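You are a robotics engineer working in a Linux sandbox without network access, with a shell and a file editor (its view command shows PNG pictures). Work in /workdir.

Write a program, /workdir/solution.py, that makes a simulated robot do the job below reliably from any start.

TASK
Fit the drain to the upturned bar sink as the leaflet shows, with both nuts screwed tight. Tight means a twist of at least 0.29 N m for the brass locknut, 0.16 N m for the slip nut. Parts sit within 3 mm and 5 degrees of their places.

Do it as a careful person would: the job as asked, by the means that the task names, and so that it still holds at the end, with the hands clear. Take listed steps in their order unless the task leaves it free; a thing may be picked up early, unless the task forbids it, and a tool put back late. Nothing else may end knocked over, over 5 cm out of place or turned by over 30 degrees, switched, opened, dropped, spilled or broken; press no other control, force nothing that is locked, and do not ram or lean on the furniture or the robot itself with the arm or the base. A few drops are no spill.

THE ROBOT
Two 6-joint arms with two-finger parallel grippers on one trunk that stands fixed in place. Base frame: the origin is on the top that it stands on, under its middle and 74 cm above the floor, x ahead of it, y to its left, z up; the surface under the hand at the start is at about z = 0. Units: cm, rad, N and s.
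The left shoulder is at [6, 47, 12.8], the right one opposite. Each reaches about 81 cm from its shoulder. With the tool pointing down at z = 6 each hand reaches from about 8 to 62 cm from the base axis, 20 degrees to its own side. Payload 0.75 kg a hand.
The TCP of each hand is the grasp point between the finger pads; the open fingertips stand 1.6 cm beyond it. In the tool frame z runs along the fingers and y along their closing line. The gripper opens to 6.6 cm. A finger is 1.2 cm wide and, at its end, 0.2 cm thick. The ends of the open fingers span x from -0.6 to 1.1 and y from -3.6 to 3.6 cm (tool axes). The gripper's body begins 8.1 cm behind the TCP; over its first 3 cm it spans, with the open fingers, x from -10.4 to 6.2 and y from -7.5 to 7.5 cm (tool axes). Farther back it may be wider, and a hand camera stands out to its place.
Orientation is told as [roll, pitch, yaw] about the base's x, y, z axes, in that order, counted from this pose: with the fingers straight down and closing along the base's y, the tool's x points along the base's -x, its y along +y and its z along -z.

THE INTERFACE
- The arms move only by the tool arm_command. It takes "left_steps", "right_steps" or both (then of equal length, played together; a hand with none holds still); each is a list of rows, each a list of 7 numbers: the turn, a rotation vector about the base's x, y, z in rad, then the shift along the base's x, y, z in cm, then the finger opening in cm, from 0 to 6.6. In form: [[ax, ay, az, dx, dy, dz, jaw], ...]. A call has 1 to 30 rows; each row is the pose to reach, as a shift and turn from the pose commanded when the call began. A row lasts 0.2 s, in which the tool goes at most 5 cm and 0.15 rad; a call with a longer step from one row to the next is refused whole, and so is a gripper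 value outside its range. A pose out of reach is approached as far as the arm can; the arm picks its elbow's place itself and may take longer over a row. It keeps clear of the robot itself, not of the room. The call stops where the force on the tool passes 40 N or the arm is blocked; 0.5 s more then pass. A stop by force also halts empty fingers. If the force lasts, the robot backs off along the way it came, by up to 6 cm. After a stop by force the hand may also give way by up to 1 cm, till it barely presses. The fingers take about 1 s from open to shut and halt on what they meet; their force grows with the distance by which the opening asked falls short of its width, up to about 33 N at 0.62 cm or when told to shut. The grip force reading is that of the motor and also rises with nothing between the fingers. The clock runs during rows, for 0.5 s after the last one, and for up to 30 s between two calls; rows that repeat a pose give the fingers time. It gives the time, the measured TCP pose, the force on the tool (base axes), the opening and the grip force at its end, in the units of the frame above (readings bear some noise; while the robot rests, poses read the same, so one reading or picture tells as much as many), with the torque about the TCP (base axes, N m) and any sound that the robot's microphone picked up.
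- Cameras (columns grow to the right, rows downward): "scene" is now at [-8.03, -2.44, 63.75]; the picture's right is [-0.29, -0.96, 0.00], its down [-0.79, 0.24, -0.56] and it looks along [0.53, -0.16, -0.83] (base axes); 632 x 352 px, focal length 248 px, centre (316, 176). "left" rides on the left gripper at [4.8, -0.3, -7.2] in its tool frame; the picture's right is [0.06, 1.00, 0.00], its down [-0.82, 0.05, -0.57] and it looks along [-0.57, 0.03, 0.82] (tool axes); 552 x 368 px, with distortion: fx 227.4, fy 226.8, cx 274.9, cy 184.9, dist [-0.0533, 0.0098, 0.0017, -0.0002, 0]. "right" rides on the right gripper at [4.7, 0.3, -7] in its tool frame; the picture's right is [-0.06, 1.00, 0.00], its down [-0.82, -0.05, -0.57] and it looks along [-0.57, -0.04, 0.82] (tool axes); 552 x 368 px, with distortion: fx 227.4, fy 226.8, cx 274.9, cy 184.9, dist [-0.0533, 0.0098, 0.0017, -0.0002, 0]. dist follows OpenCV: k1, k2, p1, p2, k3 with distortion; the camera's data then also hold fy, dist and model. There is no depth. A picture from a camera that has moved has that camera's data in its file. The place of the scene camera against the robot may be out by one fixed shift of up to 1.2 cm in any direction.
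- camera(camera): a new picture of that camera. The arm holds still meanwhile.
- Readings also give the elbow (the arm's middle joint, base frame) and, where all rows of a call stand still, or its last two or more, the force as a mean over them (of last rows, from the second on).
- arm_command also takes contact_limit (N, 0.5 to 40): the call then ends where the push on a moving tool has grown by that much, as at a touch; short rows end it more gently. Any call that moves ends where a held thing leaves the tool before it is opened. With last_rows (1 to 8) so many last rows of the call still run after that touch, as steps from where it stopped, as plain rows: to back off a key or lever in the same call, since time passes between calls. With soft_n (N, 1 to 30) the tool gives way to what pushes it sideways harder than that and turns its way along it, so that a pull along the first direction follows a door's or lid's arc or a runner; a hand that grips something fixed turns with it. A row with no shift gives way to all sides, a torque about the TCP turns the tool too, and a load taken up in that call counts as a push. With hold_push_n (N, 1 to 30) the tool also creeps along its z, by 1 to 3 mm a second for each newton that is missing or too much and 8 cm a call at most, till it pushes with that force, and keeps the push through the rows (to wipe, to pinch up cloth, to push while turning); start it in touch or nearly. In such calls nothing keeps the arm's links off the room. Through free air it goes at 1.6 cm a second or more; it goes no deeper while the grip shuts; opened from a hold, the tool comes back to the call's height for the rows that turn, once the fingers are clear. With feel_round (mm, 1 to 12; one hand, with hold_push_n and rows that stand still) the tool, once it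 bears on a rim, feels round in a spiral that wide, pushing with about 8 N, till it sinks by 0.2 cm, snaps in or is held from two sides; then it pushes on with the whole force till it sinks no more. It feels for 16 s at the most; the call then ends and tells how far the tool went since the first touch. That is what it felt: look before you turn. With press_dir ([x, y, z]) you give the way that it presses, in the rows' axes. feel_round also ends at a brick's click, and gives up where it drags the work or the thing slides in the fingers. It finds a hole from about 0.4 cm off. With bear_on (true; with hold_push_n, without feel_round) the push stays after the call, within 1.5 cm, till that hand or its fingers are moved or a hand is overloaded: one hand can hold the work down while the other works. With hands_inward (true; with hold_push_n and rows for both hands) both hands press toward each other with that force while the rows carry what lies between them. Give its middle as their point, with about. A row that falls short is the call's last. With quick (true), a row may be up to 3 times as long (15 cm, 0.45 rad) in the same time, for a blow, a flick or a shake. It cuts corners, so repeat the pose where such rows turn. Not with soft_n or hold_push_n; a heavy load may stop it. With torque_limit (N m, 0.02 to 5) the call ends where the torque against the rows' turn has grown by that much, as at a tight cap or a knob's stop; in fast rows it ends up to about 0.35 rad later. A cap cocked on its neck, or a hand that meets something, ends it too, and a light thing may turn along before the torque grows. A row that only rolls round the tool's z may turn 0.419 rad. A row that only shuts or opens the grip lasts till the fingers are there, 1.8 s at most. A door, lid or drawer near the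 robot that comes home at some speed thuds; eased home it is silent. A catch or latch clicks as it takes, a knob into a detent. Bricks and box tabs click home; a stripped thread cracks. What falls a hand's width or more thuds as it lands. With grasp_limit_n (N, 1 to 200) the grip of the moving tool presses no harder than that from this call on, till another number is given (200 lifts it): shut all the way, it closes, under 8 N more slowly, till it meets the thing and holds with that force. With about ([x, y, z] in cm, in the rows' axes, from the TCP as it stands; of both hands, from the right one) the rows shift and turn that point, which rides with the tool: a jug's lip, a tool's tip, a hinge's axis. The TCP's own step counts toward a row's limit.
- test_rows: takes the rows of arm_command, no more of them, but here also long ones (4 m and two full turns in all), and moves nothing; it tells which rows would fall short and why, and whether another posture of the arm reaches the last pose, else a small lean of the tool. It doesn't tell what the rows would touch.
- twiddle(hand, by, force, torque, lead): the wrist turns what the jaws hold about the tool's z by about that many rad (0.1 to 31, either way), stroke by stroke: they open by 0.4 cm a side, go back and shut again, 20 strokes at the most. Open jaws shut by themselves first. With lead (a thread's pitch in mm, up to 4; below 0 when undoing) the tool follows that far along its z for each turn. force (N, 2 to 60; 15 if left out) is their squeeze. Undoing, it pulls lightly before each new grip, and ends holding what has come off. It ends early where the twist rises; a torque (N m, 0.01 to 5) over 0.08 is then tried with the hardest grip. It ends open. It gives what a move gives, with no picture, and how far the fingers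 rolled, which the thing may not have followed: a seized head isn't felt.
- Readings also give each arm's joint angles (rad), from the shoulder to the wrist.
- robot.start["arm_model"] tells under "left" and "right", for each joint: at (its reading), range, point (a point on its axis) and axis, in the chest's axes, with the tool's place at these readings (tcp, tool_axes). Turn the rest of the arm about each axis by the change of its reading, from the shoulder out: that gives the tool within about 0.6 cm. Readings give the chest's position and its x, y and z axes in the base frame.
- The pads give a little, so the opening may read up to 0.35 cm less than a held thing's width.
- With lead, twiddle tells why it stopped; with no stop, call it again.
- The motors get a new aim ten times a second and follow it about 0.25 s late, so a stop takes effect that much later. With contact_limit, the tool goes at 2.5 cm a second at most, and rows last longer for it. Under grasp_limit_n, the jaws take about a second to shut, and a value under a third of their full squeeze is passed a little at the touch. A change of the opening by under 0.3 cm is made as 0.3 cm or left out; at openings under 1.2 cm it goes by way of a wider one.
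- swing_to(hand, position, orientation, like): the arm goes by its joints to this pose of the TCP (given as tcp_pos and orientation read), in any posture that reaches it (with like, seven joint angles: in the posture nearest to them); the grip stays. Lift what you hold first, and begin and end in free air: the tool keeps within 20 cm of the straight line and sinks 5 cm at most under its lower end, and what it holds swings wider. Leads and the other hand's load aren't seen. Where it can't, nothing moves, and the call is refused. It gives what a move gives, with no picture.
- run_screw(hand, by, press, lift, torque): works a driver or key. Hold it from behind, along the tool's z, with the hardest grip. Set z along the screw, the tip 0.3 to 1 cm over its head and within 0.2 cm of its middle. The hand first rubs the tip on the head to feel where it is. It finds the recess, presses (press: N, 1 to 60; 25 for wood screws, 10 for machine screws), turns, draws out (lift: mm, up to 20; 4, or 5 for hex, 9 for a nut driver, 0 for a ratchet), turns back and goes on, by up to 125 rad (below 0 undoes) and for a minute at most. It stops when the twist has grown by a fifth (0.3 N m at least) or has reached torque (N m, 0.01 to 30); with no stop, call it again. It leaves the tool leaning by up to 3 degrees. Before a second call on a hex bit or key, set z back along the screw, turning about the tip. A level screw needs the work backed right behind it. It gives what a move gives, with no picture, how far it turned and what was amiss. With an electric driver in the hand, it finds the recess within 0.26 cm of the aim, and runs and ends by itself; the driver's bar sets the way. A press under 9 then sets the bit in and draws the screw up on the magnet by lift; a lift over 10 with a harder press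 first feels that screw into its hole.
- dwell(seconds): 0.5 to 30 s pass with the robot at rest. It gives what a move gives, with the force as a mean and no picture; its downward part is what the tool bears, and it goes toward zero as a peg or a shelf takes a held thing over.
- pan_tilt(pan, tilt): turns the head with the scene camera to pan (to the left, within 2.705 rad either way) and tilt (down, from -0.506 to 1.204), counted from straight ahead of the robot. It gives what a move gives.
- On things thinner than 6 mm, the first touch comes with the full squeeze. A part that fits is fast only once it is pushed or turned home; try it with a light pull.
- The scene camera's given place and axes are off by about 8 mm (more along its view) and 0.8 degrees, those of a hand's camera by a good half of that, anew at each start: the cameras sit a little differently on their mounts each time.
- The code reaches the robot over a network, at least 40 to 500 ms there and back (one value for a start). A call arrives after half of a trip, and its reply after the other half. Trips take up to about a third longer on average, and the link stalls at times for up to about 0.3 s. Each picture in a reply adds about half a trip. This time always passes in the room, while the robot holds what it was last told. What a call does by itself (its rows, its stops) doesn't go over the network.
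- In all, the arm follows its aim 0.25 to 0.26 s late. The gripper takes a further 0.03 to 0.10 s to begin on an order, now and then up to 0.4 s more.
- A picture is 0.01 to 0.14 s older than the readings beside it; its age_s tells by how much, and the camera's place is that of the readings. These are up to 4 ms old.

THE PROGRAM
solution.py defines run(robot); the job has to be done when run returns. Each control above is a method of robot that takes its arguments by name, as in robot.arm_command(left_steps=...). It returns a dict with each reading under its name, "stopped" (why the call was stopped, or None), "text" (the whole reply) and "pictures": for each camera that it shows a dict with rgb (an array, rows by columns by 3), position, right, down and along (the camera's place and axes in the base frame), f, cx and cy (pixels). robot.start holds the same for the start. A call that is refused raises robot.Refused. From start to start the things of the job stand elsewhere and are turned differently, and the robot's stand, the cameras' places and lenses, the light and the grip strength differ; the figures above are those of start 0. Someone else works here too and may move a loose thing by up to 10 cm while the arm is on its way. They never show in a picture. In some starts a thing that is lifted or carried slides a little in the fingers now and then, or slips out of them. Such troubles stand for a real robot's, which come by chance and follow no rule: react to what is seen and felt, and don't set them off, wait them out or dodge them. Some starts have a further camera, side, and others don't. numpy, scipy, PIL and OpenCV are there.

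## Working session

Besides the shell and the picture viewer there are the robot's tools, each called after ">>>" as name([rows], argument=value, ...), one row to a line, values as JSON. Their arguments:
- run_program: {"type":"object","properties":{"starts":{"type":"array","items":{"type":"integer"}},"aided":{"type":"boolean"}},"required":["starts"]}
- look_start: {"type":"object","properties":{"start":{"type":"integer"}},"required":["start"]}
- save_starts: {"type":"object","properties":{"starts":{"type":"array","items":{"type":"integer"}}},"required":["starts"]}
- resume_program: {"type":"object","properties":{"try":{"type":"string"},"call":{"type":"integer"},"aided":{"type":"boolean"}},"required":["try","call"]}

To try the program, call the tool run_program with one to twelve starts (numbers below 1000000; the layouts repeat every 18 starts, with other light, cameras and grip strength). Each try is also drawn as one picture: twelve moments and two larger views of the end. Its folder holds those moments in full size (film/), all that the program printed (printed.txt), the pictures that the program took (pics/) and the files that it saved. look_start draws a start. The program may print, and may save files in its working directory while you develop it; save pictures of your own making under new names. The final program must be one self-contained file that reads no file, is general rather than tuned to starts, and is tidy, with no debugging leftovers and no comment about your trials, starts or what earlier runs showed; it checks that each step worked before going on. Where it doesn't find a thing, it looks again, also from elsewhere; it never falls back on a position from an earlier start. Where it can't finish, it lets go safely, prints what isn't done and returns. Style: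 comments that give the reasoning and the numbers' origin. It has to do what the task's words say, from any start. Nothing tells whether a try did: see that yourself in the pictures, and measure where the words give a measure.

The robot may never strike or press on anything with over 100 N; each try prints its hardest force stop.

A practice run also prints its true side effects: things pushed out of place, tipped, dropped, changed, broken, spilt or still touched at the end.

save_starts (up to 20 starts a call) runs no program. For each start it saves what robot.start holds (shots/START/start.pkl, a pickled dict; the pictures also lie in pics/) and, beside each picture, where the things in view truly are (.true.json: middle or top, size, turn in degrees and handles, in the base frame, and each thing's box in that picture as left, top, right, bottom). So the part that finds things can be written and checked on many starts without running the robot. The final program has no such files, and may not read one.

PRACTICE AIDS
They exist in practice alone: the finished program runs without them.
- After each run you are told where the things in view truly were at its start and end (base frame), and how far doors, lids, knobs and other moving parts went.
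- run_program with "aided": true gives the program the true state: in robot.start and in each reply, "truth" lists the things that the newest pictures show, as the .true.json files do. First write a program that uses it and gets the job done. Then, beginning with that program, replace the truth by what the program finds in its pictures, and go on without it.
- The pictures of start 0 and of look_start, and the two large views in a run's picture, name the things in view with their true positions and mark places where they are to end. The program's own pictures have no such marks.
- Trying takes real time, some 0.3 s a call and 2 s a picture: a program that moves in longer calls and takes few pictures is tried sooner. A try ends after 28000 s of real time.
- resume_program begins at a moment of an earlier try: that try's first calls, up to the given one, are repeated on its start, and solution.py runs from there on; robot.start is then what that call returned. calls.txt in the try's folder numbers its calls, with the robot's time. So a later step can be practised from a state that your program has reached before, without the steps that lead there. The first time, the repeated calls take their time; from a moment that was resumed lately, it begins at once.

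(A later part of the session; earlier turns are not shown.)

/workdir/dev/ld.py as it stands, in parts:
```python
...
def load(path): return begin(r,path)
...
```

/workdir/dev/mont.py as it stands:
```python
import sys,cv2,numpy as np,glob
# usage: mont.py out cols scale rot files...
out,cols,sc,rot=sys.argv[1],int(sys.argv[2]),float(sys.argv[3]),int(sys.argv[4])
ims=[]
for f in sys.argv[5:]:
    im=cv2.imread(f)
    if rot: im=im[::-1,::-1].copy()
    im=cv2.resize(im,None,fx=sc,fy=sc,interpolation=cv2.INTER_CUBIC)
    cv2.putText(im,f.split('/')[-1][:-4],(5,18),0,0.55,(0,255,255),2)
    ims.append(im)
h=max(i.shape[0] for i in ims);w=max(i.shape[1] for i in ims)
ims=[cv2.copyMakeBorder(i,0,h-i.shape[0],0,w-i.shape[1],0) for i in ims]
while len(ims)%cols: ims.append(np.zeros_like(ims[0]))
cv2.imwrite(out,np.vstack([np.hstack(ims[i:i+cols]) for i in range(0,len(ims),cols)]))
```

View /workdir/tmp/wash_final.png

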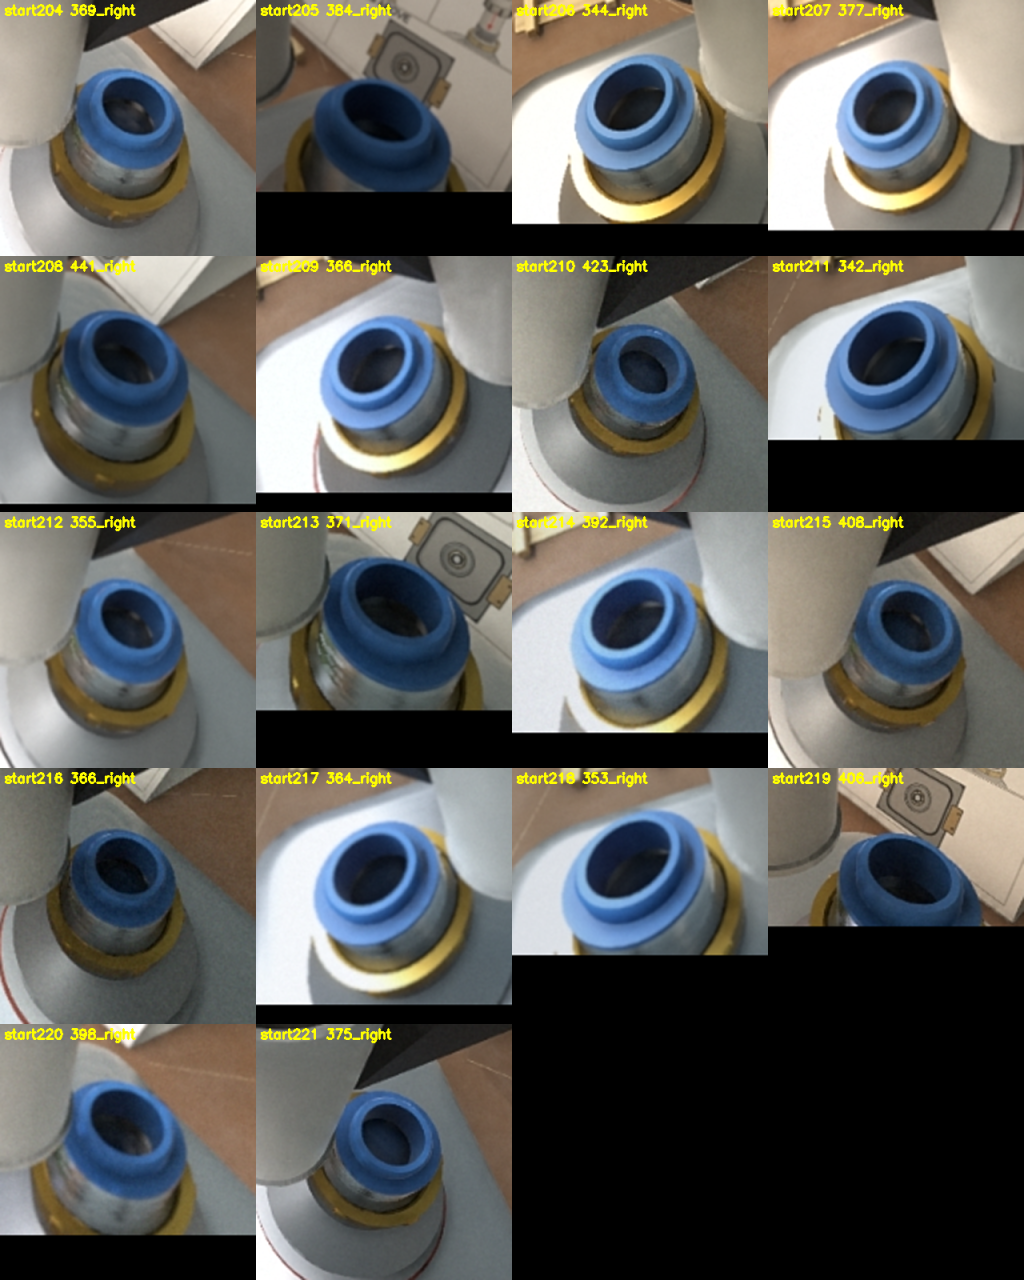

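View /workdir/tmp/last_final.png

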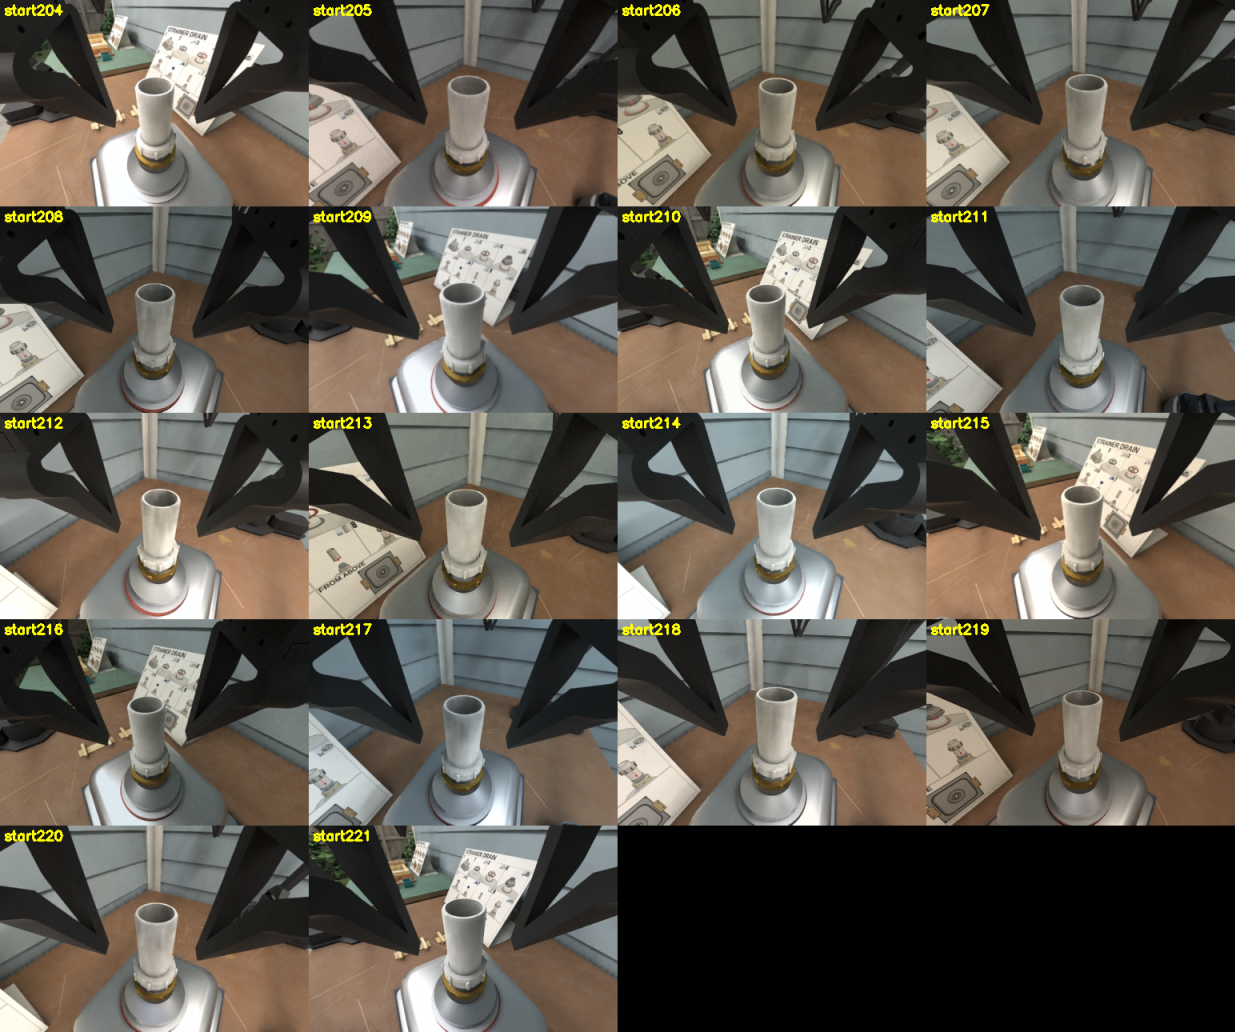

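```bash
cd /workdir; F=$(python3 - <<'EOF'
import glob,json
fs=[f for f in sorted(glob.glob('/workdir/runs/038_start205/pics/*_left.json')) if 95<int(f.split('/')[-1][:3])<175]
sel=[f[:-5]+'.png' for f in fs if (lambda p:18<p[1]<23 and 26<p[2]<33)(json.load(open(f))['position'])]
print(' '.join(sel[-2:]))
EOF
); echo $F; python3 dev/mont.py tmp/g205.png 2 1.2 1 $F; md5sum solution.py dev/solution_038.py
```

```text
/workdir/runs/038_start205/pics/113_left.png /workdir/runs/038_start205/pics/139_left.png
5578faad110c5dac6a93dc5ac7c4b089  solution.py
5578faad110c5dac6a93dc5ac7c4b089  dev/solution_038.py
```

View /workdir/tmp/g205.png

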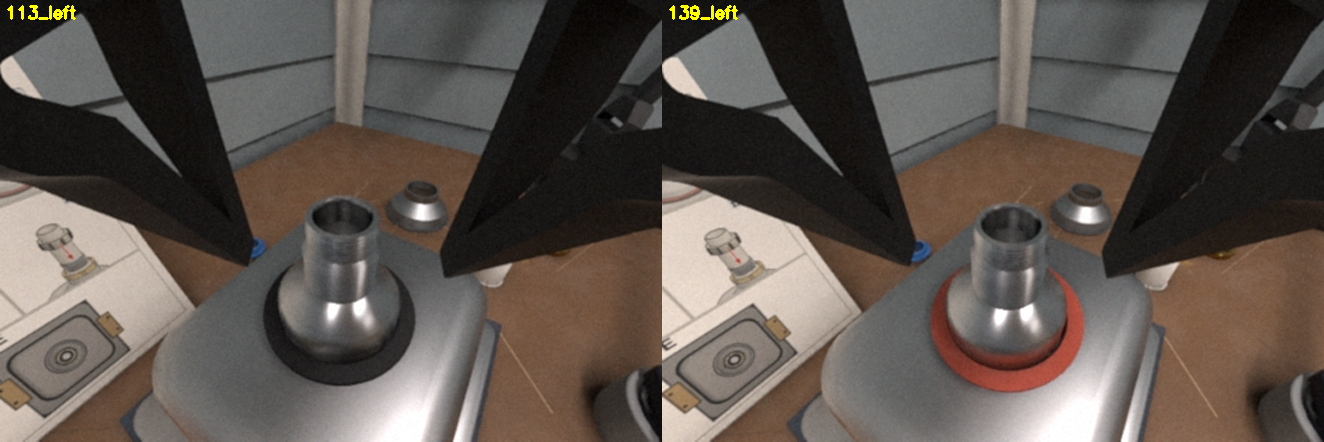

